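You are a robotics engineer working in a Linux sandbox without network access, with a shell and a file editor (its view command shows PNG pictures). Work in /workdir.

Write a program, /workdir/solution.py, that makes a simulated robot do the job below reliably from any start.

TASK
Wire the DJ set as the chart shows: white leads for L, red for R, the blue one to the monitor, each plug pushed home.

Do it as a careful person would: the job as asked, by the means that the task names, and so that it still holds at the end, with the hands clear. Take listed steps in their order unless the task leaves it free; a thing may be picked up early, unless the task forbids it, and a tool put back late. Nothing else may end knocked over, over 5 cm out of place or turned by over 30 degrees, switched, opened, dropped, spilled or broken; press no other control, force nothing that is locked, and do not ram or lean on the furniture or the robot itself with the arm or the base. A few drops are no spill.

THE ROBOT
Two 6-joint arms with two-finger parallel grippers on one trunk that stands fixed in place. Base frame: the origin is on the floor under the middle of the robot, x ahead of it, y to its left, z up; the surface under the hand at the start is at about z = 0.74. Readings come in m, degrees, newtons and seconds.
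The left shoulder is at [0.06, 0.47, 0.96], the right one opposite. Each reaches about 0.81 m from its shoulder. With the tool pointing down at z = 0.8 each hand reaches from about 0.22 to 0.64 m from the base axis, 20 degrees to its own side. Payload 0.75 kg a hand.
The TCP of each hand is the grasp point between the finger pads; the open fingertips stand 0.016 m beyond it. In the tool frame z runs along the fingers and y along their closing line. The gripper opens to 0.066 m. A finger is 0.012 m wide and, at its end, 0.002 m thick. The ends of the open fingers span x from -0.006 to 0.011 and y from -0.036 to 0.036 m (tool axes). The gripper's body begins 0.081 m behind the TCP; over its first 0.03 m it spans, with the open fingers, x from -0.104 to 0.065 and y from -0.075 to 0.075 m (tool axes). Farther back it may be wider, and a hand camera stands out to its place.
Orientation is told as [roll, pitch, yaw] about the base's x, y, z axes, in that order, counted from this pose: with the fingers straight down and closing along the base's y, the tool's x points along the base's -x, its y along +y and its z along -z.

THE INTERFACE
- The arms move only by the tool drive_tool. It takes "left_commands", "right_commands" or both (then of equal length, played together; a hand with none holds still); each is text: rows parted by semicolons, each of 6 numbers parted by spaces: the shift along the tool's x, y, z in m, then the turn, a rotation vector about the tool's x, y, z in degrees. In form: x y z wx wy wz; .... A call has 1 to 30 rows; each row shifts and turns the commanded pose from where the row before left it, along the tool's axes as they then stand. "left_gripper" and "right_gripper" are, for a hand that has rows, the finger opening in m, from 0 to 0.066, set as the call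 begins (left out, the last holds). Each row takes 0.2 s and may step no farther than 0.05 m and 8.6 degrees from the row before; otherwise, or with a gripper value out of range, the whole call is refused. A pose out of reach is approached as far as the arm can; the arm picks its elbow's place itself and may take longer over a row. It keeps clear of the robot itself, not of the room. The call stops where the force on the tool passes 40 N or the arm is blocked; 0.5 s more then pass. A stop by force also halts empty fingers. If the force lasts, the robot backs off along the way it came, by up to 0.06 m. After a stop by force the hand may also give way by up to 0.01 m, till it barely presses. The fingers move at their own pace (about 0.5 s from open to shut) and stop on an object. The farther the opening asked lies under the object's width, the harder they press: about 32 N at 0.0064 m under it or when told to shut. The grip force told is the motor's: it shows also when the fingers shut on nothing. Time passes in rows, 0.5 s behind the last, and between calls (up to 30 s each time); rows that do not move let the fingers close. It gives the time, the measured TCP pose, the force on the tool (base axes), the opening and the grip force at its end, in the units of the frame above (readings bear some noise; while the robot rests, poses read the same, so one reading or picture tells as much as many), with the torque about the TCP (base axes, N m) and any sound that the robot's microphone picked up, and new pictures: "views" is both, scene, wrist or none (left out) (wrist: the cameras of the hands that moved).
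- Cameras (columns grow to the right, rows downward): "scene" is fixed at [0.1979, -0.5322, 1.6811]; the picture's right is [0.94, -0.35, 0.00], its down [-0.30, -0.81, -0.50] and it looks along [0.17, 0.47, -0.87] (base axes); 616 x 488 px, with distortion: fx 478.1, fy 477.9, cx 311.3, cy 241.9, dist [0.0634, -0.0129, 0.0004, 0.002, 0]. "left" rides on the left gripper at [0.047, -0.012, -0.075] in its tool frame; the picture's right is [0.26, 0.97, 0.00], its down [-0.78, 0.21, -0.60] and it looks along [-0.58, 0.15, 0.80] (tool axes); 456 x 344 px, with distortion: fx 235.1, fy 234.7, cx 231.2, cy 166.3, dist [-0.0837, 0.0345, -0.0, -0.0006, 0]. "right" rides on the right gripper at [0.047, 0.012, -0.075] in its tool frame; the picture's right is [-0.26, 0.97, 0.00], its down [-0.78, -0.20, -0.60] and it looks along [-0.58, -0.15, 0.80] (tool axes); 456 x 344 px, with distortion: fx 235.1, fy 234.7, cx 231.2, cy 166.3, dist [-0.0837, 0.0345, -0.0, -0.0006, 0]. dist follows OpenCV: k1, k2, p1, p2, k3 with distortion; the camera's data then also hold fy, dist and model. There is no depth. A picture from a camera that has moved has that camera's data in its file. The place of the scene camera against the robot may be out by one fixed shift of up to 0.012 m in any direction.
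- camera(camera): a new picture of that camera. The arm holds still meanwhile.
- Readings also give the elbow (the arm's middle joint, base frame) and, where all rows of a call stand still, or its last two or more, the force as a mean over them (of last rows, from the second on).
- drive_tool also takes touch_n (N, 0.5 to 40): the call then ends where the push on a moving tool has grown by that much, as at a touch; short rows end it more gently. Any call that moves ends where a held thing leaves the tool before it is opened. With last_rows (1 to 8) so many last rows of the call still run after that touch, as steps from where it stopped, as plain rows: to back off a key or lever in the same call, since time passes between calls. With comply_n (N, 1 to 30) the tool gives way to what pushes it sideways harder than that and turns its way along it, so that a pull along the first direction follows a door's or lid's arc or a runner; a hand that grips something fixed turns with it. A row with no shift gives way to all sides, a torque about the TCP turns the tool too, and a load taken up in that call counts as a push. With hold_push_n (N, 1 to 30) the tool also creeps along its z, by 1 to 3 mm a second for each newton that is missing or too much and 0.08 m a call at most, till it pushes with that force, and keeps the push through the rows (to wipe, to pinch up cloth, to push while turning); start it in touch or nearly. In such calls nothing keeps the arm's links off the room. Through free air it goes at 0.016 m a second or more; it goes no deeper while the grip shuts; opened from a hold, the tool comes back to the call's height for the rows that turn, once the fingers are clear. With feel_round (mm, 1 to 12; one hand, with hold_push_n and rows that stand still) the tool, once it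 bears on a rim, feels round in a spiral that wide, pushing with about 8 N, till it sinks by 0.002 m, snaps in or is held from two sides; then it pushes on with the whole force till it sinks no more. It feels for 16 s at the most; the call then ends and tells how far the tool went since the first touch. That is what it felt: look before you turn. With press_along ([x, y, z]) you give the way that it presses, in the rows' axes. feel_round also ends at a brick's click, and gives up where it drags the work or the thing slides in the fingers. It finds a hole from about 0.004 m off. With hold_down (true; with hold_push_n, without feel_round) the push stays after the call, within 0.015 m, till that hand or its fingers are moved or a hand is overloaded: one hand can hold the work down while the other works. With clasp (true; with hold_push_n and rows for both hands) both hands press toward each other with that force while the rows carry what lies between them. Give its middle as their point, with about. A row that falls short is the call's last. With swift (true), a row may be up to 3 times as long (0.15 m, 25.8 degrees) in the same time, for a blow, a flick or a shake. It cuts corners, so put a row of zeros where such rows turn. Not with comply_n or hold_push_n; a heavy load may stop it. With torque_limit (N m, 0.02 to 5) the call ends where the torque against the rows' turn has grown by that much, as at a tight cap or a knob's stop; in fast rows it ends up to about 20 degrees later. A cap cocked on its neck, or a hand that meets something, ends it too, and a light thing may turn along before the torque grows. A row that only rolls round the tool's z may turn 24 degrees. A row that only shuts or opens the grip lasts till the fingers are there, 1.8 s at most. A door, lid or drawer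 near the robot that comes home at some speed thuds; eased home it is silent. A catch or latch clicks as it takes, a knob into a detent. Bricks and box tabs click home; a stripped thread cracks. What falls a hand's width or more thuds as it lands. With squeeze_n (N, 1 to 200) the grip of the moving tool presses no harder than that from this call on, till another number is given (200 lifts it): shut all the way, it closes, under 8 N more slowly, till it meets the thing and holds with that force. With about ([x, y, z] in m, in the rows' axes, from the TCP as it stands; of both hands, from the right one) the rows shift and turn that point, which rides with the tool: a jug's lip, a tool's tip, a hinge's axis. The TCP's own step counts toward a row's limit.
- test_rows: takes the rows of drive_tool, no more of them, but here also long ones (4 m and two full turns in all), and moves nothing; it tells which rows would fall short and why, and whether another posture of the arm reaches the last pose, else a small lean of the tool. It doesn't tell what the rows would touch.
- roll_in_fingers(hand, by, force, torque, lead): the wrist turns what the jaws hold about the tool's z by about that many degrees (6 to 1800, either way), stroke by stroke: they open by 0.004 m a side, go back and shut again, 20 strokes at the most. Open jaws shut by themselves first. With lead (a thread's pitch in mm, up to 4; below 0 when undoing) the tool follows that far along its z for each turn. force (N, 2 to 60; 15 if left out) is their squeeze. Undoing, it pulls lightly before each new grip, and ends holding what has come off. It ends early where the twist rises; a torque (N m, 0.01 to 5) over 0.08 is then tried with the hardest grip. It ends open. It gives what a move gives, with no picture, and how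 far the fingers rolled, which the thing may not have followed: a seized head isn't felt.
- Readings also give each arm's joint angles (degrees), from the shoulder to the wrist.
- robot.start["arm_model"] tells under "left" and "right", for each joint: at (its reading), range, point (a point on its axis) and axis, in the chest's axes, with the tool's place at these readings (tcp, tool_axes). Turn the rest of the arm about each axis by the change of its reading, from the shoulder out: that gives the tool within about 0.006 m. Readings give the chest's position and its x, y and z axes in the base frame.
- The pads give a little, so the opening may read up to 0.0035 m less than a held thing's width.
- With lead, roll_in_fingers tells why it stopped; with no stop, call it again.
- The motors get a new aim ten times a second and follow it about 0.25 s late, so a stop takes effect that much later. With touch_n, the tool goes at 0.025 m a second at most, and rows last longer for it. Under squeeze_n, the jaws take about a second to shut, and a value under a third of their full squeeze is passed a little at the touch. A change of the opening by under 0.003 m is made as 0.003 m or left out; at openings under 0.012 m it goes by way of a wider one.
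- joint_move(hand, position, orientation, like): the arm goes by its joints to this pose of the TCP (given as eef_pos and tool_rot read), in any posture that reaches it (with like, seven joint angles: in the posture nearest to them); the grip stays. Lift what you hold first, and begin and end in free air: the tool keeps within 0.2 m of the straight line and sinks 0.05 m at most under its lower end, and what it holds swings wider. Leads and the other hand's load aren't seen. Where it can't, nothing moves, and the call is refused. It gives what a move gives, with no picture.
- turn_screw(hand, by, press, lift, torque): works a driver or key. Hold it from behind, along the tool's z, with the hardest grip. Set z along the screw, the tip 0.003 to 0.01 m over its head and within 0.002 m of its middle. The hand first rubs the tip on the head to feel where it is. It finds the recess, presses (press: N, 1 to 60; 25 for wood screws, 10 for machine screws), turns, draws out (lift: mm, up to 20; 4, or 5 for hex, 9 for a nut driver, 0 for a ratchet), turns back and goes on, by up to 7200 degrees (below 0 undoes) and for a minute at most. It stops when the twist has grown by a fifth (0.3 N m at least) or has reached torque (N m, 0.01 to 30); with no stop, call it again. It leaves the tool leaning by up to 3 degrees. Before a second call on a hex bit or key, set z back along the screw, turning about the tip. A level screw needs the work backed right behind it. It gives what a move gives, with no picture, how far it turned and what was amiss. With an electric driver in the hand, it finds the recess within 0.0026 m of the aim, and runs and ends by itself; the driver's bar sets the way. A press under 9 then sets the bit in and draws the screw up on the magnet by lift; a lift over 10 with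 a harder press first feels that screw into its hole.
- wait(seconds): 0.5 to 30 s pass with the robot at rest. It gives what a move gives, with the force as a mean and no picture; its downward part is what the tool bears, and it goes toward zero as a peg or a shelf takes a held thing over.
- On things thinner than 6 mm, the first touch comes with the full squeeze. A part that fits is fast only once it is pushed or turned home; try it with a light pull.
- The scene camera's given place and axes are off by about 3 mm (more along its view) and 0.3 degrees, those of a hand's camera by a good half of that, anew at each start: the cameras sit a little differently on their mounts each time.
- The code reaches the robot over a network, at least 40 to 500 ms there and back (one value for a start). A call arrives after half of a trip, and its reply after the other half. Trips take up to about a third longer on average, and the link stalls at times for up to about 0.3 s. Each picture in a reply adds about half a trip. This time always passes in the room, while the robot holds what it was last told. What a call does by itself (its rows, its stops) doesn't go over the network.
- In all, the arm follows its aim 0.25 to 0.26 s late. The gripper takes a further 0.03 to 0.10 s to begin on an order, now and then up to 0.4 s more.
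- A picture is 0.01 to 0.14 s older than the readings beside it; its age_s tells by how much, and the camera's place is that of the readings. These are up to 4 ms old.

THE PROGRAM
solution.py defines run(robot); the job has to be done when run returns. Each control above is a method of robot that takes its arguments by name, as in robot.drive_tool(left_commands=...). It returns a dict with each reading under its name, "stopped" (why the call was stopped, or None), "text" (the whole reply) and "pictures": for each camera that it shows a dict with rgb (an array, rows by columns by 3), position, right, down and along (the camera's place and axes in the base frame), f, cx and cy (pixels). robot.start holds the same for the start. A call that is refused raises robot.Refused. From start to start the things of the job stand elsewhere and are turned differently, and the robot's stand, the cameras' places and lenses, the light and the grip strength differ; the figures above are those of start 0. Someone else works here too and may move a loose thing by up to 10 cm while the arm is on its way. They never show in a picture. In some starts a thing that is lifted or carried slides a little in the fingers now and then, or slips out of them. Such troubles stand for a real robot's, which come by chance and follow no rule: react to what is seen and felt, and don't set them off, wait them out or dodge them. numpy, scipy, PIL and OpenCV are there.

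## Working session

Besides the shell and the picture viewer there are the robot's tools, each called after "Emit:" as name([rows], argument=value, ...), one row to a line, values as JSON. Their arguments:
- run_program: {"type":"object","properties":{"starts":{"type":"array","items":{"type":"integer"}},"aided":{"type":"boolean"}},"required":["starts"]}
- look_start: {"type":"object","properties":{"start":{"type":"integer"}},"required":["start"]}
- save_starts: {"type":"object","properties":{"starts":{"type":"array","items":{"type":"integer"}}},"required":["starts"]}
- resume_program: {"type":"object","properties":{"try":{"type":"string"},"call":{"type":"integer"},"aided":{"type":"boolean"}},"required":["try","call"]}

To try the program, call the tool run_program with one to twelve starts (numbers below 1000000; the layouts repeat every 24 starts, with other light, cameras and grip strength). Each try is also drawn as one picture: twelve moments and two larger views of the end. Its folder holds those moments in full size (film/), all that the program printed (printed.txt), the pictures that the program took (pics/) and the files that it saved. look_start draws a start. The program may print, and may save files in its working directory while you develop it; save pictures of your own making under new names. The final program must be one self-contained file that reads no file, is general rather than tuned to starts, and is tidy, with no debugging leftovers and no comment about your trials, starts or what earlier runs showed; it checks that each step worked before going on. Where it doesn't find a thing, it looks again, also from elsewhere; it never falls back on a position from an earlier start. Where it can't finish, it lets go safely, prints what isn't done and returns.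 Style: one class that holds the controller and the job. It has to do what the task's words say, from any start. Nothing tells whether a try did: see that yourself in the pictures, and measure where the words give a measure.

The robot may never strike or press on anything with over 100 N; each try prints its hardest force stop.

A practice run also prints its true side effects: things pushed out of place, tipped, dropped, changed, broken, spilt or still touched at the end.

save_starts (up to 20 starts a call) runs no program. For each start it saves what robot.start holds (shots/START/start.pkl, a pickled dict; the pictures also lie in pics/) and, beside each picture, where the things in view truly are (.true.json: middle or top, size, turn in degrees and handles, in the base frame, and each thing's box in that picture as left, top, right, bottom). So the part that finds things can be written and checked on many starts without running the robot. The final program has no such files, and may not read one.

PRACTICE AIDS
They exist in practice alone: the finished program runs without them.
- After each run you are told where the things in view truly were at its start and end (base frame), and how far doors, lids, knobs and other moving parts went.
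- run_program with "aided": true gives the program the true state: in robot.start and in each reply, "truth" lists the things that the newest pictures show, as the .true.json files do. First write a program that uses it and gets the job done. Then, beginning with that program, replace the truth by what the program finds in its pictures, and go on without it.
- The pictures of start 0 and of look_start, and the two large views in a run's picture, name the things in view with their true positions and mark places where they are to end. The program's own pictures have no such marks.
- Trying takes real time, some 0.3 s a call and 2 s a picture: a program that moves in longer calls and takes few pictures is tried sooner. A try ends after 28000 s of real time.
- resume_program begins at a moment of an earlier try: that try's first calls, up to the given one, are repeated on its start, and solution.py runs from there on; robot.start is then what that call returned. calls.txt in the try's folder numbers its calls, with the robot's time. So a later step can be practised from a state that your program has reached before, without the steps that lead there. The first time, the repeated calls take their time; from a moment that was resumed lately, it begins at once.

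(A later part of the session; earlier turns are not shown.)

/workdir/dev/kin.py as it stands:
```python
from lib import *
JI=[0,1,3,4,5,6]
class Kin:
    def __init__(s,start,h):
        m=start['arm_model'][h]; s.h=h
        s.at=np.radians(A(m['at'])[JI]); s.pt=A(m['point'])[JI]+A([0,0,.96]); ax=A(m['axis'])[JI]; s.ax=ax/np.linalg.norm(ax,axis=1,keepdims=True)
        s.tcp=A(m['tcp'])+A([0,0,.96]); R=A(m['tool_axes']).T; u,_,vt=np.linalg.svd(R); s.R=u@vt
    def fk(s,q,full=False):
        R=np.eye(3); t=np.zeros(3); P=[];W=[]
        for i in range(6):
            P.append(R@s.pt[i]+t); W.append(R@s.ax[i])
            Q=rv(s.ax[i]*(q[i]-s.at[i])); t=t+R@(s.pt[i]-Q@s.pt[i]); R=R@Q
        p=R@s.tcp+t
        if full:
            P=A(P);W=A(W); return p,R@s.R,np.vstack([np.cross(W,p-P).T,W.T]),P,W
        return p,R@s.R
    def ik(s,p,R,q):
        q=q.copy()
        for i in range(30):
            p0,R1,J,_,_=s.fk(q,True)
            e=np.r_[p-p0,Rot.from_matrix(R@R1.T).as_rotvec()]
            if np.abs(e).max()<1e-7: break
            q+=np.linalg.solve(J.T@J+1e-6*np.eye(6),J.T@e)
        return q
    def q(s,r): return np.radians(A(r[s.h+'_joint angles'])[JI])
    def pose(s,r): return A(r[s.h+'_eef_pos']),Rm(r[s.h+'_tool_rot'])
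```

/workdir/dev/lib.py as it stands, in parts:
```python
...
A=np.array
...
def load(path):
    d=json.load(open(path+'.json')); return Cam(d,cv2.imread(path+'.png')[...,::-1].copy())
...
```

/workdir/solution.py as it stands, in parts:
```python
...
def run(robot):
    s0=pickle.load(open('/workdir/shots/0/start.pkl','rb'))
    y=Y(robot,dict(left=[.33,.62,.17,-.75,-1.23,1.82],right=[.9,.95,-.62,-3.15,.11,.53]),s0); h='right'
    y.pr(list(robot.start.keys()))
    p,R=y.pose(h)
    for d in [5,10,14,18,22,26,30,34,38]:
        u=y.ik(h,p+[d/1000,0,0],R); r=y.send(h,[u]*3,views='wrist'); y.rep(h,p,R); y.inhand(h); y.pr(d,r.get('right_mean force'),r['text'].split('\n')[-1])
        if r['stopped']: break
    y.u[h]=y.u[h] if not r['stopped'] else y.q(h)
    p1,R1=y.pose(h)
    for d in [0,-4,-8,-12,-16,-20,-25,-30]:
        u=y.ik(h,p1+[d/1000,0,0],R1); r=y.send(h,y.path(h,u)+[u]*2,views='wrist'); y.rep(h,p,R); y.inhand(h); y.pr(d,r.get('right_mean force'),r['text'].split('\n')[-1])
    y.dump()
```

View /workdir/v/a.png

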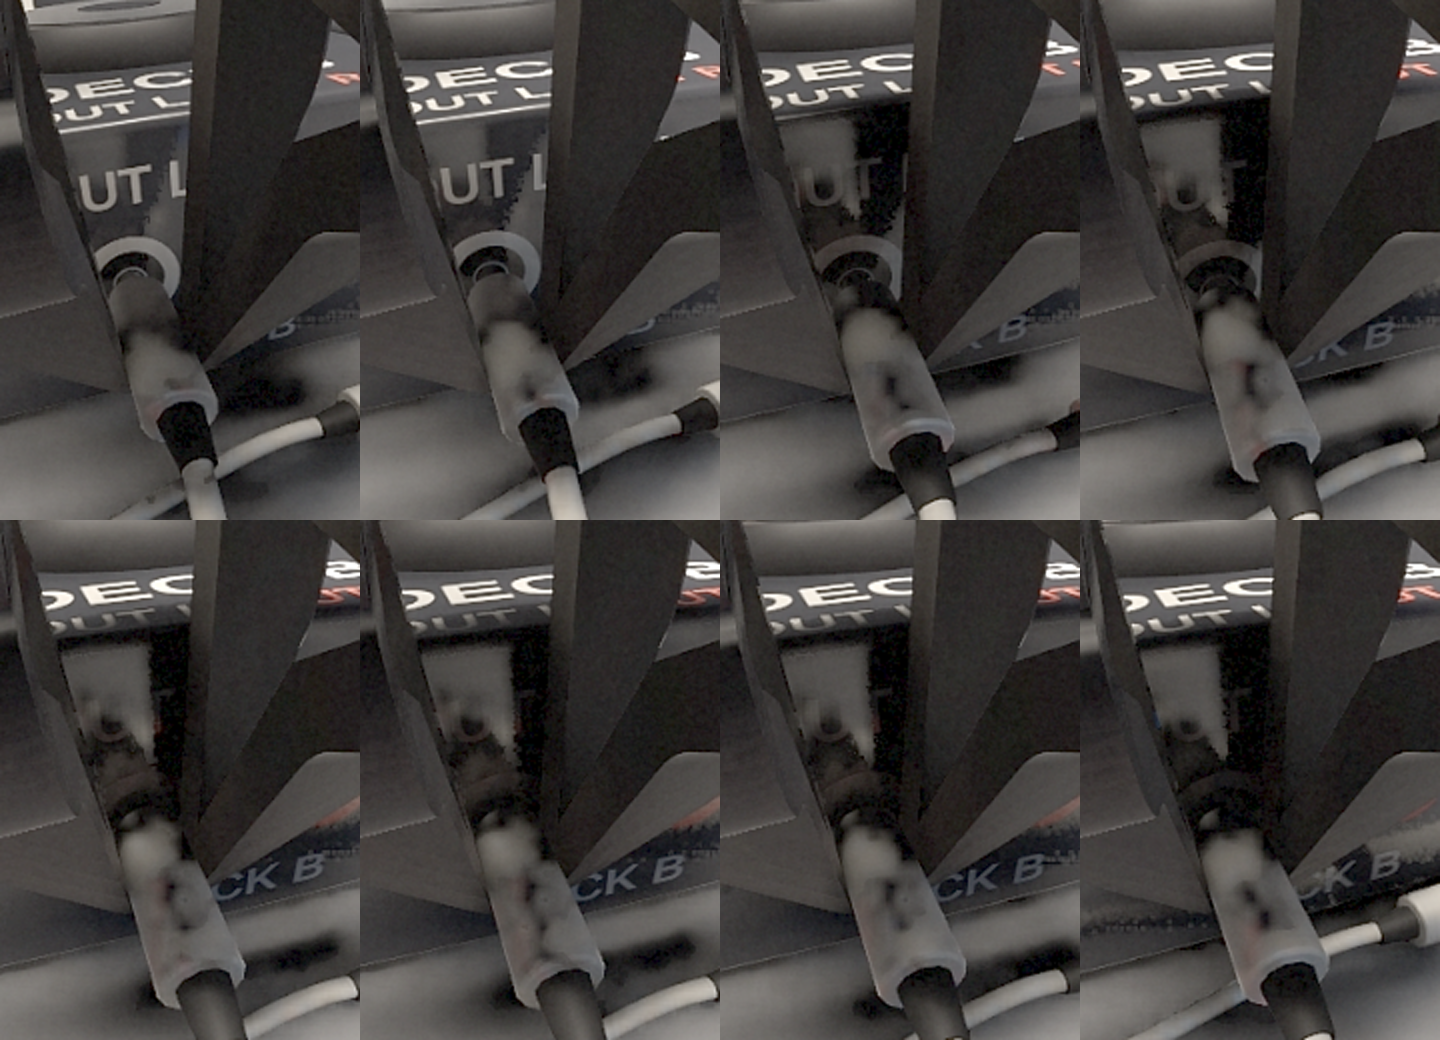

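View /workdir/runs/008_start0/film.png

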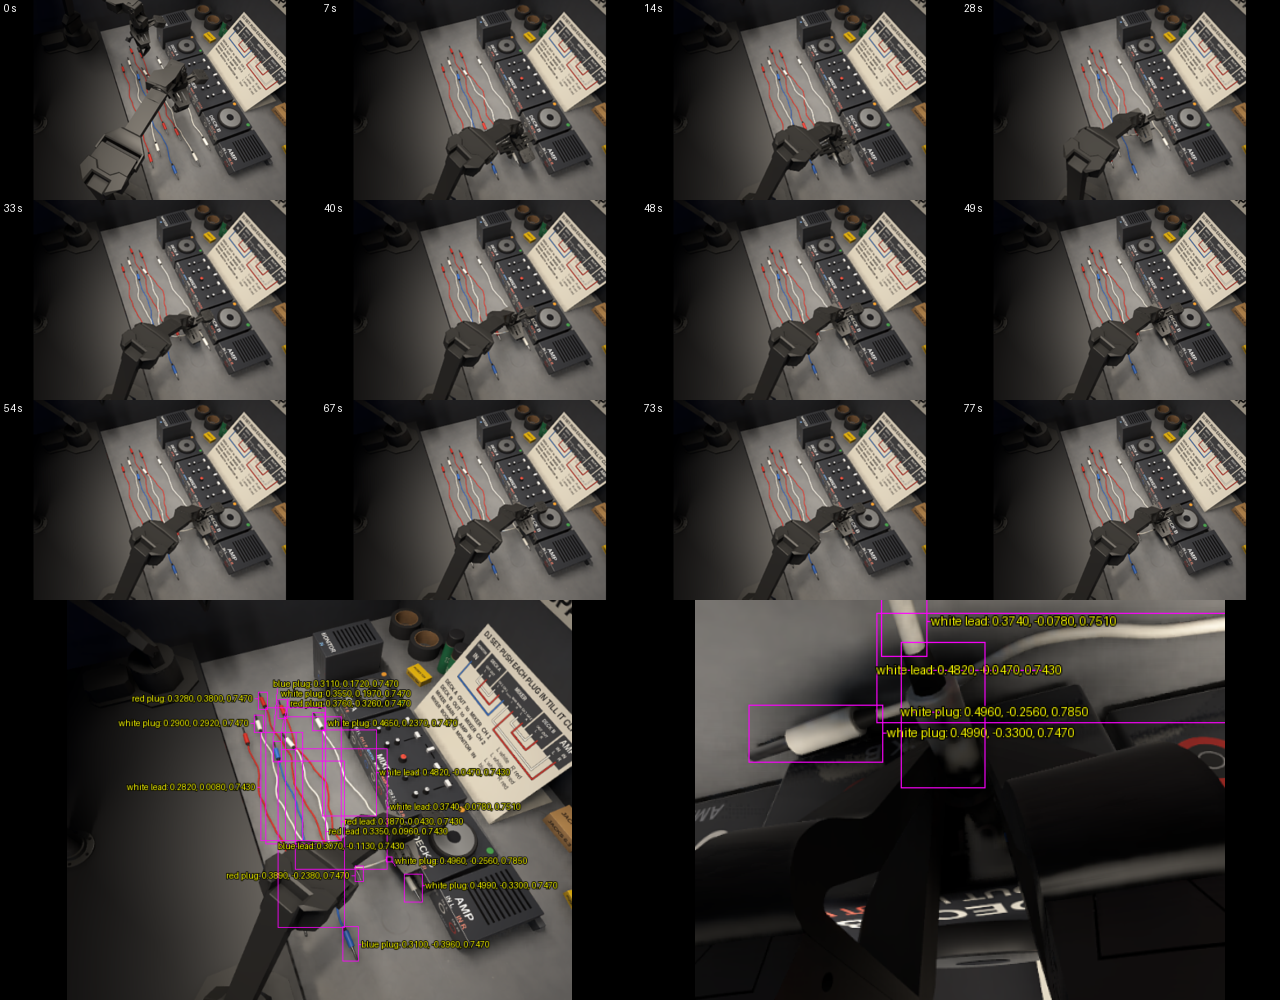

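```bash
cd /workdir; cat > dev/t4.py <<'EOF'
from kin import *
np.set_printoptions(suppress=True,linewidth=200,precision=2)
s0=pickle.load(open('shots/0/start.pkl','rb')); k=Kin(s0,'right')
log=pickle.load(open('runs/008_start0/log.pkl','rb'))
print(log[8]['text'].replace('\n',' | ')[330:])
for r in log[1:]:
    q=k.ik(*k.pose(r),k.q(r)); J=k.fk(q,True)[2]
    F=A(r.get('right_mean force')); M=A(r['right_moment'])
    print(np.degrees(r['_u']-q),-J.T@np.r_[F,M],F,M)
EOF
python3 dev/t4.py
```

```text
023, 0.4351, 1.2522] | right_eef_pos: [0.516, -0.2557, 0.7906] | right_tool_rot: [0.8, -15.5, -2.4] | right_wrist_force: [-31.4, -11.1, 8.0] | right_mean force: [-30.96, -10.63, 7.55] | right_moment: [0.0, 0.01, 0.02] | right_opening: 0.0126 | right_gripper_force: 31.5 | right_joint angles: [28.0, 35.3, 0.0, 93.5, -11.5, 38.0, 38.5] | right_elbow: [0.256, -0.366, 1.1711] | right joints allow a turn about the tool's z of: [130.0, -210.0] | chest position: [-0.0006, 0.0001, 0.9599] | chest axes: [[1.0, 0.0, 0.0007], [0.0, 1.0, 0.0001], [-0.0007, -0.0001, 1.0]]
[-0.33  0.49 -0.82  0.16 -0.1  -0.42] [-0.22 -1.44 -4.08 -0.23 -1.9   0.02] [-10.41  -4.63   0.45] [ 0.03 -0.21  0.03]
[-0.62  0.7  -1.2  -0.13 -0.68 -0.61] [-1.34 -0.82 -6.39 -0.69 -3.37 -0.07] [-19.78  -6.44   4.85] [ 0.02 -0.18 -0.07]
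[-0.86  0.85 -1.45 -0.3  -1.27 -0.64] [-1.51  0.05 -8.3  -0.86 -4.81 -0.09] [-27.24  -9.63   9.59] [-0.02 -0.07 -0.1 ]
[-1.03  1.01 -1.87 -0.32 -1.48 -0.76] [-1.9   0.3  -9.9  -1.13 -5.9  -0.1 ] [-32.91 -11.51  12.35] [ 0.04  0.09 -0.09]
[-1.    0.88 -1.85 -0.48 -1.66 -0.54] [ -2.12  -0.34 -10.61  -1.18  -6.24  -0.09] [-34.34 -11.58  11.6 ] [-0.02  0.1  -0.1 ]
[-1.03  0.66 -1.84 -0.41 -1.58 -0.76] [ -2.04  -0.68 -10.79  -1.15  -6.24  -0.06] [-34.47 -11.89  10.84] [ 0.06  0.03 -0.04]
[-1.03  0.6  -1.88 -0.37 -1.61 -0.63] [ -1.94  -1.07 -10.41  -1.12  -5.98  -0.07] [-32.7  -11.14   9.43] [ 0.06  0.05 -0.05]
[-0.95  0.42 -1.62 -0.35 -1.68 -0.57] [ -1.81  -1.69 -10.17  -0.96  -5.74   0.02] [-30.96 -10.63   7.55] [0.   0.01 0.02]
[-1.2   0.82 -2.34 -0.14 -1.68 -0.85] [ -2.4   -1.49 -11.92  -1.24  -5.78   0.  ] [-39.58 -13.93   7.69] [ 0.94 -1.38  0.26]
[-0.01  0.04 -0.05  0.01  0.01 -0.02] [-0.26  2.73 -0.33 -0.08 -0.6  -0.04] [-6.79 -2.69  6.92] [ 0.25 -0.41  0.03]
[ 0.18 -0.29  0.51  0.17  0.19 -0.  ] [ 0.14  3.44  3.19  0.19  0.94 -0.03] [4.39 1.86 5.65] [-0.08  0.19 -0.05]
[ 0.4  -0.55  0.92  0.33  0.59  0.02] [ 0.78  2.17  5.04  0.45  2.36 -0.02] [13.04  4.51  0.09] [-0.08  0.16 -0.04]
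[ 0.57 -0.57  0.85  0.54  0.85  0.21] [1.14 2.53 5.99 0.66 2.85 0.05] [15.63  4.77 -0.16] [-0.06  0.09  0.03]
[ 0.73 -0.54  0.81  0.68  0.93  0.36] [1.44 2.28 5.67 0.71 2.63 0.06] [15.36  3.94 -0.3 ] [-0.07  0.16  0.04]
[ 0.89 -0.45  0.66  0.6   1.04  0.67] [1.71 2.34 5.78 0.83 2.66 0.11] [15.79  3.41 -0.28] [-0.07  0.13  0.09]
[ 0.99 -0.51  0.87  0.72  0.83  0.51] [1.97 2.15 5.64 0.93 2.58 0.14] [15.89  2.8  -0.61] [-0.08  0.11  0.12]
[ 1.07 -0.49  0.8   0.7   0.9   0.62] [2.29 2.44 5.88 0.99 2.58 0.12] [16.35  2.35 -0.04] [-0.08  0.13  0.1 ]
```

```bash
cd /workdir; ls; ls dev runs; cat dev/lib.py dev/kin.py dev/xlib.py dev/ylib.py; cat solution.py
```

```text
dev
pics
runs
shots
solution.py
start0
v
dev:
F0.pkl
F1.pkl
F12.pkl
F18.pkl
__pycache__
ba0.py
feat0.py
kin.py
lib.py
mont.py
t1.py
t2.py
t3.py
t4.py
xlib.py
ylib.py

runs:
003_start12
004_start0
005_start0
005_start1
005_start12
005_start18
006_start0
006_start3
007_start0
008_start0
import numpy as np, cv2, json, pickle
from scipy.spatial.transform import Rotation as Rot
from scipy.optimize import least_squares
A=np.array
R0=np.diag([-1.,1,-1])
def Rm(rpy): return Rot.from_euler('xyz',rpy,degrees=True).as_matrix()@R0
def rv(v): return Rot.from_rotvec(v).as_matrix()
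class Cam:
    def __init__(s,d,rgb=None):
        s.p=A(d['position'],float); R=np.stack([d['right'],d['down'],d['along']],1).astype(float)
        u,_,vt=np.linalg.svd(R); s.R=u@vt
        s.K=A([[d['f'],0,d['cx']],[0,d['fy'],d['cy']],[0,0,1.]]); s.D=A(d['dist'],float)
        s.rgb=d.get('rgb',rgb)
    def proj(s,P,p=None,R=None):
        p=s.p if p is None else p; R=s.R if R is None else R
        c=(np.asarray(P,float)-p)@R; z=np.maximum(c[...,2],1e-4); x=c[...,0]/z; y=c[...,1]/z
        r2=np.minimum(x*x+y*y,4); k1,k2,p1,p2,k3=s.D; g=1+r2*(k1+r2*k2)
        xd=x*g+2*p1*x*y+p2*(r2+2*x*x); yd=y*g+p1*(r2+2*y*y)+2*p2*x*y
        return np.stack([s.K[0,0]*xd+s.K[0,2],s.K[1,1]*yd+s.K[1,2]],-1)
    def norm(s,uv):
        uv=np.asarray(uv,float)
        return cv2.undistortPointsIter(uv.reshape(-1,1,2),s.K,s.D,None,None,(3,30,1e-9)).reshape(uv.shape)
    def ray(s,uv):
        n=s.norm(uv); d=np.concatenate([n,np.ones(n.shape[:-1]+(1,))],-1)@s.R.T
        return d/np.linalg.norm(d,axis=-1,keepdims=True)
    def onz(s,uv,z):
        d=s.ray(uv); return s.p+d*((z-s.p[2])/d[...,2:3])
    def warp(s,P,img=None):
        uv=s.proj(P).astype(np.float32)
        return cv2.remap(s.rgb if img is None else img,uv[...,0],uv[...,1],cv2.INTER_CUBIC)
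def load(path):
    d=json.load(open(path+'.json')); return Cam(d,cv2.imread(path+'.png')[...,::-1].copy())
def save(f,rgb): cv2.imwrite(f,np.ascontiguousarray(rgb[...,::-1]))
def top(cam,z,x0=.12,x1=.8,y0=-.62,y1=.66,res=.001):
    X,Y=np.meshgrid(np.arange(x1,x0,-res),np.arange(y1,y0,-res),indexing='ij')
    return cam.warp(np.stack([X,Y,np.full_like(X,z)],-1))
from lib import *
JI=[0,1,3,4,5,6]
class Kin:
    def __init__(s,start,h):
        m=start['arm_model'][h]; s.h=h
        s.at=np.radians(A(m['at'])[JI]); s.pt=A(m['point'])[JI]+A([0,0,.96]); ax=A(m['axis'])[JI]; s.ax=ax/np.linalg.norm(ax,axis=1,keepdims=True)
        s.tcp=A(m['tcp'])+A([0,0,.96]); R=A(m['tool_axes']).T; u,_,vt=np.linalg.svd(R); s.R=u@vt
    def fk(s,q,full=False):
        R=np.eye(3); t=np.zeros(3); P=[];W=[]
        for i in range(6):
            P.append(R@s.pt[i]+t); W.append(R@s.ax[i])
            Q=rv(s.ax[i]*(q[i]-s.at[i])); t=t+R@(s.pt[i]-Q@s.pt[i]); R=R@Q
        p=R@s.tcp+t
        if full:
            P=A(P);W=A(W); return p,R@s.R,np.vstack([np.cross(W,p-P).T,W.T]),P,W
        return p,R@s.R
    def ik(s,p,R,q):
        q=q.copy()
        for i in range(30):
            p0,R1,J,_,_=s.fk(q,True)
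            e=np.r_[p-p0,Rot.from_matrix(R@R1.T).as_rotvec()]
            if np.abs(e).max()<1e-7: break
            q+=np.linalg.solve(J.T@J+1e-6*np.eye(6),J.T@e)
        return q
    def q(s,r): return np.radians(A(r[s.h+'_joint angles'])[JI])
    def pose(s,r): return A(r[s.h+'_eef_pos']),Rm(r[s.h+'_tool_rot'])
import numpy as np, pickle, os, time
from scipy.spatial.transform import Rotation as Rot
A=np.array
R0=np.diag([-1.,1,-1])
def Rm(rpy): return Rot.from_euler('xyz',rpy,degrees=True).as_matrix()@R0
def Rt(yaw,tilt,roll=0):
    "heading yaw of the plug, tilt of fingers toward the tip, roll about the plug's axis"
    return (Rot.from_euler('z',yaw,degrees=True)*Rot.from_euler('x',roll,degrees=True)*Rot.from_euler('y',-tilt,degrees=True)).as_matrix()@R0
class X:
    def __init__(s,robot):
        s.r=robot; s.last=robot.start; s.log=[robot.start]
        s.cmd={h:s.pose(h) for h in('left','right')}
    def pose(s,h): return np.array(s.last[h+'_eef_pos']),Rm(s.last[h+'_tool_rot'])
    def rows(s,h,p,R,n):
        p0,Ra=s.cmd[h]; rv=Rot.from_matrix(Ra.T@R).as_rotvec()/n
        out=[]
        for i in range(n):
            Ri=Ra@Rot.from_rotvec(rv*i).as_matrix()
            out.append(' '.join('%.5f'%v for v in [*(Ri.T@(p-p0)/n),*np.degrees(rv)]))
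        return out
    def go(s,goals,views=None,step=.04,rest=1,**kw):
        n=1
        goals={h:(A(p,float),R) for h,(p,R) in goals.items()}
        for h,(p,R) in goals.items():
            p0,Ra=s.cmd[h]
            n=max(n,int(np.ceil(np.linalg.norm(p-p0)/step)),int(np.ceil(np.degrees(Rot.from_matrix(Ra.T@R).magnitude())/8)))
        a={h+'_commands':';'.join(s.rows(h,p,R,n)+['0 0 0 0 0 0']*rest) for h,(p,R) in goals.items()}
        if views: a['views']=views
        t=time.time()
        s.last=s.r.drive_tool(**a,**kw); s.log.append(s.last)
        for h,(p,R) in goals.items():
            s.cmd[h]=(p,R); q,Q=s.pose(h)
            print(len(s.log)-1,h,'goal',np.round(p,3),'err mm',np.round((q-p)*1000,1),'deg',np.round(np.degrees(Rot.from_matrix(Q@R.T).as_rotvec()),1),s.last[h+'_wrist_force'],s.last[h+'_opening'],s.last['stopped'],'clock',s.last['clock'],'real %.1f'%(time.time()-t),n)
        return s.last
    def dump(s): pickle.dump(s.log,open('log.pkl','wb'))
import numpy as np, pickle, time
from kin import *
from xlib import Rt
np.set_printoptions(suppress=True,linewidth=200,precision=2)
W=np.radians([.1,.85,.6,.4,.35,.1])
class Y:
    def __init__(s,robot,dq=None,start0=None):
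        s.r=robot; s.last=robot.start; s.log=[robot.start]; s.f=open('out.txt','w')
        s.K={h:Kin(start0 or robot.start,h) for h in('left','right')}
        s.dq={h:np.radians(dq[h]) if dq else np.zeros(6) for h in s.K}
        s.u={h:s.q(h) for h in s.K}
    def pr(s,*a): print(len(s.log)-1,*a,file=s.f,flush=True)
    def q(s,h): k=s.K[h]; return k.ik(*k.pose(s.last),k.q(s.last))
    def pose(s,h): return s.K[h].fk(s.q(h)+s.dq[h])
    def ik(s,h,p,R,q=None): return s.K[h].ik(A(p,float),R,(s.q(h) if q is None else q)+s.dq[h])-s.dq[h]
    def send(s,h,us,grip=None,**kw):
        k=s.K[h]; rows=[]; p0,Ra=k.fk(s.u[h])
        for u in us:
            p,R=k.fk(u); rows.append(' '.join('%.6f'%v for v in [*(Ra.T@(p-p0)),*np.degrees(Rot.from_matrix(Ra.T@R).as_rotvec())])); p0,Ra=p,R
        if grip is not None: kw[h+'_gripper']=grip
        s.last=s.r.drive_tool(**{h+'_commands':';'.join(rows)},**kw); s.log.append(s.last); s.u[h]=us[-1].copy()
        s.last['_u']=s.u[h].copy(); s.last['_h']=h
        return s.last
    def path(s,h,u1,step=.04):
        k=s.K[h]; u0=s.u[h]
        for n in range(1,60):
            us=[u0+(u1-u0)*(i+1)/n for i in range(n)]; P=[k.fk(u) for u in [u0]+us]
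            if all(np.linalg.norm(a[0]-b[0])<step and Rot.from_matrix(a[1].T@b[1]).magnitude()<.14 for a,b in zip(P,P[1:])): return us
    def go(s,h,p,R,step=.04,comp=True,rest=1,**kw):
        q=s.q(h); t=q
        p0,Ra=s.pose(h); d=Rot.from_matrix(Ra.T@R).as_rotvec()
        for f in np.linspace(0,1,9)[1:]: t=s.ik(h,p0+(A(p)-p0)*f,Ra@rv(d*f),t)
        u=t+W*np.clip((t-q)/np.radians(.1),-1,1)*comp
        us=s.path(h,u,step)
        s.send(h,us+[us[-1]]*rest,**kw); s.rep(h,p,R)
    def rep(s,h,p,R):
        pm,Rr=s.pose(h); l=s.last
        s.pr(h[0],'err',(pm-p)*1000,np.degrees(Rot.from_matrix(Rr@R.T).as_rotvec()).round(1),'u-y',np.degrees(s.u[h]-s.q(h)),'F',l[h+'_wrist_force'],'op',l[h+'_opening'],l[h+'_gripper_force'],l['stopped'] or '',l['clock'],[k+':'+str(v) for k,v in l.items() if 'sound' in k or 'hear' in k])
    def dump(s): pickle.dump(s.log,open('log.pkl','wb'))
    def jm(s,h,p,R):
        u=s.ik(h,p,R); pp,RR=s.K[h].fk(u)
        s.last=s.r.joint_move(hand=h,position=[float(v) for v in pp],orientation=[float(v) for v in Rot.from_matrix(RR@R0).as_euler('xyz',degrees=True)]); s.log.append(s.last); s.u[h]=u; s.rep(h,p,R)
    def fine(s,h,p,R,n=3,tol=.001,**kw):
        for i in range(n):
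            q=s.q(h); t=s.ik(h,p,R); e=t-q; lag=s.u[h]-q
            if np.linalg.norm(s.pose(h)[0]-p)<tol: break
            want=W*np.sign(e); u=np.where(np.abs(e)<np.radians(.06),s.u[h],t+np.where(lag*np.sign(e)>W,lag,want))
            s.send(h,s.path(h,u)+[u],**kw); s.rep(h,p,R)
    def plug(s,near):
        ps=[t for t in s.last['truth'] if 'plug' in t['name']]
        t=min(ps,key=lambda t:np.linalg.norm(A(t['centre'])-near)); c=A(t['centre'])
        e=min((A(k) for l in s.last['truth'] if 'lead' in l['name'] for k in l['corners']),key=lambda k:abs(np.linalg.norm(k-c)-.036))
        return c,(c-e)/np.linalg.norm(c-e),t
    def inhand(s,h):
        p,R=s.pose(h); c,d,t=s.plug(p); s.pr('  plug',c*1000,d,'tilt',t['tilt'],'in hand',R.T@(c-p)*1000,R.T@d)
import sys; sys.path.insert(0,'/workdir/dev')
from ylib import *
def run(robot):
    s0=pickle.load(open('/workdir/shots/0/start.pkl','rb'))
    y=Y(robot,dict(left=[.33,.62,.17,-.75,-1.23,1.82],right=[.9,.95,-.62,-3.15,.11,.53]),s0); h='right'
    y.pr(list(robot.start.keys()))
    p,R=y.pose(h)
    for d in [5,10,14,18,22,26,30,34,38]:
        u=y.ik(h,p+[d/1000,0,0],R); r=y.send(h,[u]*3,views='wrist'); y.rep(h,p,R); y.inhand(h); y.pr(d,r.get('right_mean force'),r['text'].split('\n')[-1])
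        if r['stopped']: break
    y.u[h]=y.u[h] if not r['stopped'] else y.q(h)
    p1,R1=y.pose(h)
    for d in [0,-4,-8,-12,-16,-20,-25,-30]:
        u=y.ik(h,p1+[d/1000,0,0],R1); r=y.send(h,y.path(h,u)+[u]*2,views='wrist'); y.rep(h,p,R); y.inhand(h); y.pr(d,r.get('right_mean force'),r['text'].split('\n')[-1])
    y.dump()
```

View /workdir/start0/pics/000_scene.png

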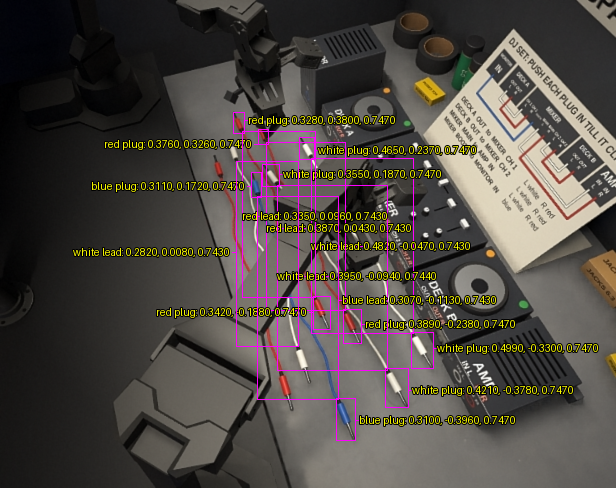

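```bash
cd /workdir; cat dev/mont.py; ls runs/007_start0 runs/007_start0/pics runs/008_start0/pics runs/005_start0/pics | head -150; cat runs/007_start0/out.txt | cut -c1-220 | tail -40; cat runs/008_start0/out.txt | cut -c1-250
```

```text
import sys,cv2,numpy as np,os
def mont(files,out,cols=4,scale=1.0,flip=True):
    ims=[]
    for f in files:
        im=cv2.imread(f)
        if im is None: continue
        if flip and im.shape[1]==456: im=np.ascontiguousarray(im[::-1,::-1])
        im=cv2.resize(im,(int(456*scale),int(344*scale)),interpolation=cv2.INTER_CUBIC)
        cv2.putText(im,os.path.basename(f)[:-4],(5,15),0,.5,(0,255,255),1)
        ims.append(im)
    while len(ims)%cols: ims.append(np.zeros_like(ims[0]))
    cv2.imwrite(out,np.vstack([np.hstack(ims[i:i+cols]) for i in range(0,len(ims),cols)]))
if __name__=='__main__':
    mont(sys.argv[4:],sys.argv[1],int(sys.argv[2]),float(sys.argv[3]))
runs/005_start0/pics:
000_left.json
000_left.png
000_right.json
000_right.png
000_scene.json
000_scene.png
001_left.json
001_left.png
001_right.json
001_right.png
001_scene.json
001_scene.png
002_left.json
002_left.png
002_right.json
002_right.png
003_left.json
003_left.png
003_right.json
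003_right.png
005_left.json
005_left.png
005_right.json
005_right.png
006_left.json
006_left.png
006_right.json
006_right.png
007_left.json
007_left.png
007_right.json
007_right.png
009_left.json
009_left.png
009_right.json
009_right.png
010_left.json
010_left.png
010_right.json
010_right.png
011_left.json
011_left.png
011_right.json
011_right.png
013_left.json
013_left.png
013_right.json
013_right.png
014_left.json
014_left.png
014_right.json
014_right.png
015_left.json
015_left.png
015_right.json
015_right.png
017_left.json
017_left.png
017_right.json
017_right.png
018_left.json
018_left.png
018_right.json
018_right.png
020_left.json
020_left.png
020_right.json
020_right.png
021_left.json
021_left.png
021_right.json
021_right.png
022_left.json
022_left.png
022_right.json
022_right.png
024_left.json
024_left.png
024_right.json
024_right.png
025_left.json
025_left.png
025_right.json
025_right.png
027_left.json
027_left.png
027_right.json
027_right.png
028_left.json
028_left.png
028_right.json
028_right.png

runs/007_start0:
calls.txt
film
film.png
log.pkl
out.txt
pics
printed.txt
solution.py

runs/007_start0/pics:
000_left.json
000_left.png
000_right.json
000_right.png
000_scene.json
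000_scene.png
003_right.json
003_right.png
005_right.json
005_right.png
006_right.json
006_right.png
007_right.json
007_right.png
008_right.json
008_right.png
010_right.json
010_right.png
011_right.json
011_right.png
012_right.json
012_right.png
013_right.json
013_right.png
015_right.json
015_right.png
016_right.json
016_right.png
016_scene.json
016_scene.png
017_right.json
017_right.png
017_scene.json
017_scene.png
018_right.json
018_right.png
018_scene.json
018_scene.png
019_right.json
019_right.png
020_right.json
020_right.png
021_right.json
021_right.png
022_right.json
17 r err [ -6.    -3.35 -12.72] [-1.1  1.5  0.3] u-y [-0.16 -2.3   0.28 -0.38 -0.39  0.14] F [5.3, 3.3, -3.2] op 0.0126 31.4  33.3 []
17   plug [ 462. -265.  772.] [ 1.   -0.03 -0.03] tilt 88 in hand [-6.9   1.33  9.81] [-0.94 -0.03  0.34]
18 r err [-2.6  -1.47 -2.43] [-0.2  0.6 -0.3] u-y [ 0.13 -0.98 -0.81 -0.08  0.09  0.31] F [-3.6, -1.5, -1.1] op 0.0126 31.8  34.9 []
19 r err [ 0.57  0.39 -0.41] [-0.  -0.2 -0.1] u-y [ 0.04 -1.1  -0.75 -0.01 -0.22 -0.17] F [-3.4, -0.9, -1.0] op 0.0126 31.9  36.3 []
19   plug [ 474. -251.  784.] [ 1.   -0.03  0.  ] tilt 90 in hand [-6.88  1.52 10.47] [-0.94 -0.03  0.34]
20 r err [-5.07 -2.12 -9.29] [-0.6  1.3 -0.4] u-y [-0.18 -0.15 -0.78 -0.01  0.03 -0.23] F [-5.9, -2.9, 0.7] op 0.0126 31.7  38.3 []
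21 r err [-1.89 -2.19 -7.97] [-0.7  0.7  0.3] u-y [-0.13 -1.84 -0.82 -0.04 -0.24 -0.2 ] F [-0.9, -0.7, -1.5] op 0.0126 31.7  39.7 []
22 r err [-1.84 -1.5  -3.57] [-0.3  0.8 -0.2] u-y [-0.09 -2.28 -0.63 -0.24 -0.2   0.24] F [-1.1, -0.5, -3.2] op 0.0126 32.1  41.2 []
23 r err [-2.53 -2.29 -1.92] [-0.3  0.4  0.1] u-y [ 0.16 -2.24  0.1  -0.31 -0.35  0.32] F [6.3, 2.8, -3.5] op 0.0126 31.8  42.7 []
23   plug [ 482. -253.  783.] [1. 0. 0.] tilt 89 in hand [-7.26  2.22  9.95] [-0.94 -0.    0.34]
24 r err [-8.34 -0.39  0.41] [-0.3  1.2  0.2] u-y [ 2.13 -5.51  7.32 -4.58 -4.11  6.59] F [-2.0, -0.2, 2.0] op 0.0126 32.1 stopped in row 3 (right hand): it sank and bears again, or is held from two sides; the commanded 
24   plug [ 510. -251.  785.] [ 1.    0.   -0.03] tilt 89 in hand [-7.11  2.29 10.1 ] [-0.94 -0.    0.35]
24 clock: 47.6
left_eef_pos: [0.2458, 0.547, 0.9995]
left_tool_rot: [-1.0, 0.9, -1.4]
left_wrist_force: [0.2, 0.0, -0.2]
left_mean force: [0.89, 0.29, -0.19]
left_moment: [-0.03, -0.02, 0.01]
left_opening: 0.0659
left_gripper_force: 0.1
left_joint angles: [-23.0, -28.3, 0.0, 128.5, 0.5, 81.1, -24.5]
left_elbow: [-0.0229, 0.435, 1.252]
right_eef_pos: [0.4986, -0.2562, 0.7962]
right_tool_rot: [1.9, -18.0, -2.9]
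right_wrist_force: [-2.0, -0.2, 2.0]
right_mean force: [-13.37, -3.25, -0.81]
right_moment: [0.04, -0.1, -0.02]
right_opening: 0.0126
right_gripper_force: 32.1
right_joint angles: [29.1, 31.4, 0.0, 100.2, -14.4, 32.9, 42.7]
right_elbow: [0.241, -0.369, 1.1849]
right joints allow a turn about the tool's z of: [130.0, -210.0]
the right tool went since the first touch: [0.0219, 0.0002, -0.002]
chest position: [-0.0001, 0.0001, 0.9599]
chest axes: [[1.0, 0.0, 0.0001], [0.0, 1.0, 0.0], [-0.0001, 0.0, 1.0]]
stopped in row 3 (right hand): it sank and bears again, or is held from two sides; the commanded pose is now the measured one
25 r err [-8.45 -0.48  0.3 ] [-0.3  1.2  0.3] u-y [ 2.14 -5.49  7.27 -4.62 -4.05  6.73] F [0.1, 0.6, 0.8] op 0.0126 31.4  49.4 []
25   plug [ 510. -252.  785.] [ 1.   -0.03 -0.03] tilt 89 in hand [-7.24  1.37 10.03] [-0.94 -0.03  0.35]
26 r err [-8.23 -0.46  0.42] [-0.4  1.1  0.2] u-y [ 2.1  -5.5   7.29 -4.34 -4.06  6.45] F [0.2, 0.2, 0.3] op 0.0296 0.0  51.4 []
26   plug [ 510. -252.  785.] [ 1.   -0.03 -0.03] tilt 89 in hand [-6.98  1.37 10.09] [-0.94 -0.03  0.35]
0 ['stopped', 'text', 'clock', 'left_eef_pos', 'left_tool_rot', 'left_wrist_force', 'left_mean force', 'left_moment', 'left_opening', 'left_gripper_force', 'left_joint angles', 'left_elbow', 'right_eef_pos', 'right_tool_rot', 'right_wrist_force', 'ri
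1 r err [0.14 0.02 0.2 ] [-0.2  0.3  0. ] u-y [-0.33  0.49 -0.82  0.16 -0.1  -0.42] F [-11.8, -4.8, 0.5] op 0.0126 32.1  51.2 []
1   plug [ 510. -252.  785.] [ 1.   -0.03 -0.03] tilt 89 in hand [-6.88  1.59 10.17] [-0.94 -0.03  0.34]
1 5 [-10.41, -4.63, 0.45] chest axes: [[1.0, 0.0, 0.0001], [0.0, 1.0, 0.0], [-0.0001, 0.0, 1.0]]
2 r err [ 0.57  0.44 -0.43] [-0.4  1.  -0.2] u-y [-0.62  0.7  -1.2  -0.13 -0.68 -0.61] F [-20.8, -6.4, 4.8] op 0.0126 32.1  52.8 []
2   plug [ 510. -251.  785.] [1. 0. 0.] tilt 90 in hand [-6.78  2.21  9.34] [-0.95 -0.    0.31]
2 10 [-19.78, -6.44, 4.85] chest axes: [[1.0, 0.0, 0.0004], [0.0, 1.0, 0.0], [-0.0004, 0.0, 1.0]]
3 r err [ 0.92  0.59 -0.84] [-0.7  1.6 -0.2] u-y [-0.86  0.85 -1.45 -0.3  -1.27 -0.64] F [-28.0, -9.6, 9.5] op 0.0126 31.8  54.4 []
3   plug [ 510. -251.  785.] [1. 0. 0.] tilt 90 in hand [-6.67  2.1   8.76] [-0.95 -0.    0.3 ]
3 14 [-27.24, -9.63, 9.59] chest axes: [[1.0, 0.0, 0.0006], [0.0, 1.0, 0.0001], [-0.0006, -0.0001, 1.0]]
4 r err [ 1.64  0.49 -1.66] [-0.9  2.  -0.2] u-y [-1.03  1.01 -1.87 -0.32 -1.48 -0.76] F [-33.2, -11.3, 12.8] op 0.0126 31.7  56.0 []
4   plug [ 510. -252.  785.] [ 1.   -0.03  0.03] tilt 91 in hand [-6.28  1.2   7.73] [-0.96 -0.03  0.26]
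4 18 [-32.91, -11.51, 12.35] chest axes: [[1.0, 0.0, 0.0008], [0.0, 1.0, 0.0001], [-0.0008, -0.0001, 1.0]]
5 r err [ 4.92  0.11 -2.92] [-1.   2.3 -0.2] u-y [-1.    0.88 -1.85 -0.48 -1.66 -0.54] F [-33.3, -12.4, 12.2] op 0.0126 32.0  57.6 []
5   plug [ 510. -252.  784.] [ 1.   -0.03  0.  ] tilt 91 in hand [-3.26  1.59  6.51] [-0.96 -0.03  0.29]
5 22 [-34.34, -11.58, 11.6] chest axes: [[1.0, 0.0, 0.0008], [0.0, 1.0, 0.0001], [-0.0008, -0.0001, 1.0]]
6 r err [ 8.57  0.37 -4.67] [-1.   2.4 -0.3] u-y [-1.03  0.66 -1.84 -0.41 -1.58 -0.76] F [-34.5, -12.8, 11.0] op 0.0126 32.0  59.2 []
6   plug [ 510. -252.  784.] [ 1.   -0.03  0.  ] tilt 91 in hand [-0.25  1.3   3.79] [-0.96 -0.03  0.28]
6 26 [-34.47, -11.89, 10.84] chest axes: [[1.0, 0.0, 0.0008], [0.0, 1.0, 0.0001], [-0.0008, -0.0001, 1.0]]
7 r err [12.15  0.22 -5.42] [-1.1  2.5 -0.1] u-y [-1.03  0.6  -1.88 -0.37 -1.61 -0.63] F [-33.4, -11.2, 8.0] op 0.0126 31.9  60.8 []
7   plug [ 511. -252.  785.] [ 1.   -0.03  0.03] tilt 91 in hand [1.72 1.41 1.39] [-0.97 -0.03  0.26]
7 30 [-32.7, -11.14, 9.43] chest axes: [[1.0, 0.0, 0.0007], [0.0, 1.0, 0.0001], [-0.0007, -0.0001, 1.0]]
8 r err [17.32  0.08 -5.87] [-1.2  2.5 -0.2] u-y [-0.95  0.42 -1.62 -0.35 -1.68 -0.57] F [-31.4, -11.1, 8.0] op 0.0126 31.5  62.4 []
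8   plug [ 515. -252.  785.] [ 1.   -0.03  0.03] tilt 91 in hand [2.71 1.55 0.62] [-0.97 -0.03  0.26]
8 34 [-30.96, -10.63, 7.55] chest axes: [[1.0, 0.0, 0.0007], [0.0, 1.0, 0.0001], [-0.0007, -0.0001, 1.0]]
9 r err [17.55  0.23 -5.77] [-1.4  2.7 -0. ] u-y [-1.2   0.82 -2.34 -0.14 -1.68 -0.85] F [-10.9, -5.2, 10.4] op 0.0126 32.0 stopped in row 3 (right hand): the force on the tool passed its limit at 42 N (the readings are from after the stop); the comm
9   plug [ 515. -251.  785.] [1.   0.   0.03] tilt 91 in hand [2.94 2.42 0.64] [-0.97 -0.01  0.25]
9 38 [-39.58, -13.93, 7.69] stopped in row 3 (right hand): the force on the tool passed its limit at 42 N (the readings are from after the stop); the commanded pose is now the measured one
10 r err [17.35  0.23 -5.66] [-1.4  2.7 -0. ] u-y [-0.01  0.04 -0.05  0.01  0.01 -0.02] F [-5.3, -3.0, 5.8] op 0.0126 31.2  65.5 []
10   plug [ 515. -251.  785.] [1.   0.   0.03] tilt 91 in hand [2.78 2.42 0.79] [-0.97 -0.01  0.25]
10 0 [-6.79, -2.69, 6.92] stops so far: 1, the hardest at 42 N
11 r err [17.14  0.13 -5.64] [-1.3  2.3 -0.1] u-y [ 0.18 -0.29  0.51  0.17  0.19 -0.  ] F [4.2, 2.2, 5.1] op 0.0126 32.0  67.1 []
11   plug [ 515. -251.  785.] [1.   0.   0.03] tilt 91 in hand [2.59 2.51 0.85] [-0.97 -0.    0.26]
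11 -4 [4.39, 1.86, 5.65] stops so far: 1, the hardest at 42 N
12 r err [16.9   0.06 -5.53] [-1.1  1.8 -0.1] u-y [ 0.4  -0.55  0.92  0.33  0.59  0.02] F [13.7, 5.3, -0.2] op 0.0126 32.0  68.7 []
12   plug [ 515. -251.  785.] [1.   0.   0.03] tilt 91 in hand [2.41 2.58 1.02] [-0.96 -0.    0.27]
12 -8 [13.04, 4.51, 0.09] stops so far: 1, the hardest at 42 N
13 r err [14.02 -1.26 -5.78] [-1.1  1.6  0.1] u-y [ 0.57 -0.57  0.85  0.54  0.85  0.21] F [14.5, 5.8, -0.3] op 0.0126 32.0  70.2 []
13   plug [ 512. -253.  785.] [1.   0.   0.03] tilt 91 in hand [2.45 1.9  0.75] [-0.96 -0.01  0.27]
13 -12 [15.63, 4.77, -0.16] stops so far: 1, the hardest at 42 N
14 r err [10.85 -2.51 -5.63] [-1.2  1.5  0.2] u-y [ 0.73 -0.54  0.81  0.68  0.93  0.36] F [16.2, 4.7, -0.7] op 0.0126 31.9  71.8 []
14   plug [ 509. -254.  785.] [1.   0.03 0.03] tilt 91 in hand [2.33 2.16 0.93] [-0.96  0.02  0.27]
14 -16 [15.36, 3.94, -0.3] stops so far: 1, the hardest at 42 N
15 r err [ 6.97 -3.58 -5.49] [-1.2  1.5  0.3] u-y [ 0.89 -0.45  0.66  0.6   1.04  0.67] F [17.3, 3.0, 0.0] op 0.0126 32.2  73.5 []
15   plug [ 505. -255.  785.] [1.   0.03 0.03] tilt 91 in hand [2.47 2.23 1.02] [-0.96  0.02  0.27]
15 -20 [15.79, 3.41, -0.28] stops so far: 1, the hardest at 42 N
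16 r err [ 3.02 -4.24 -5.13] [-1.3  1.5  0.1] u-y [ 0.99 -0.51  0.87  0.72  0.83  0.51] F [14.6, 2.1, -0.3] op 0.0126 32.3  75.1 []
16   plug [ 501. -256.  785.] [1.   0.03 0.  ] tilt 90 in hand [2.65 1.9  1.36] [-0.95  0.02  0.3 ]
16 -25 [15.89, 2.8, -0.61] stops so far: 1, the hardest at 42 N
17 r err [-1.86 -4.7  -5.18] [-1.3  1.5  0.1] u-y [ 1.07 -0.49  0.8   0.7   0.9   0.62] F [16.9, 2.5, -1.3] op 0.0126 32.2  76.7 []
17   plug [ 496. -256.  785.] [1.   0.03 0.  ] tilt 90 in hand [2.74 2.36 1.26] [-0.95  0.02  0.3 ]
17 -30 [16.35, 2.35, -0.04] stops so far: 1, the hardest at 42 N
```

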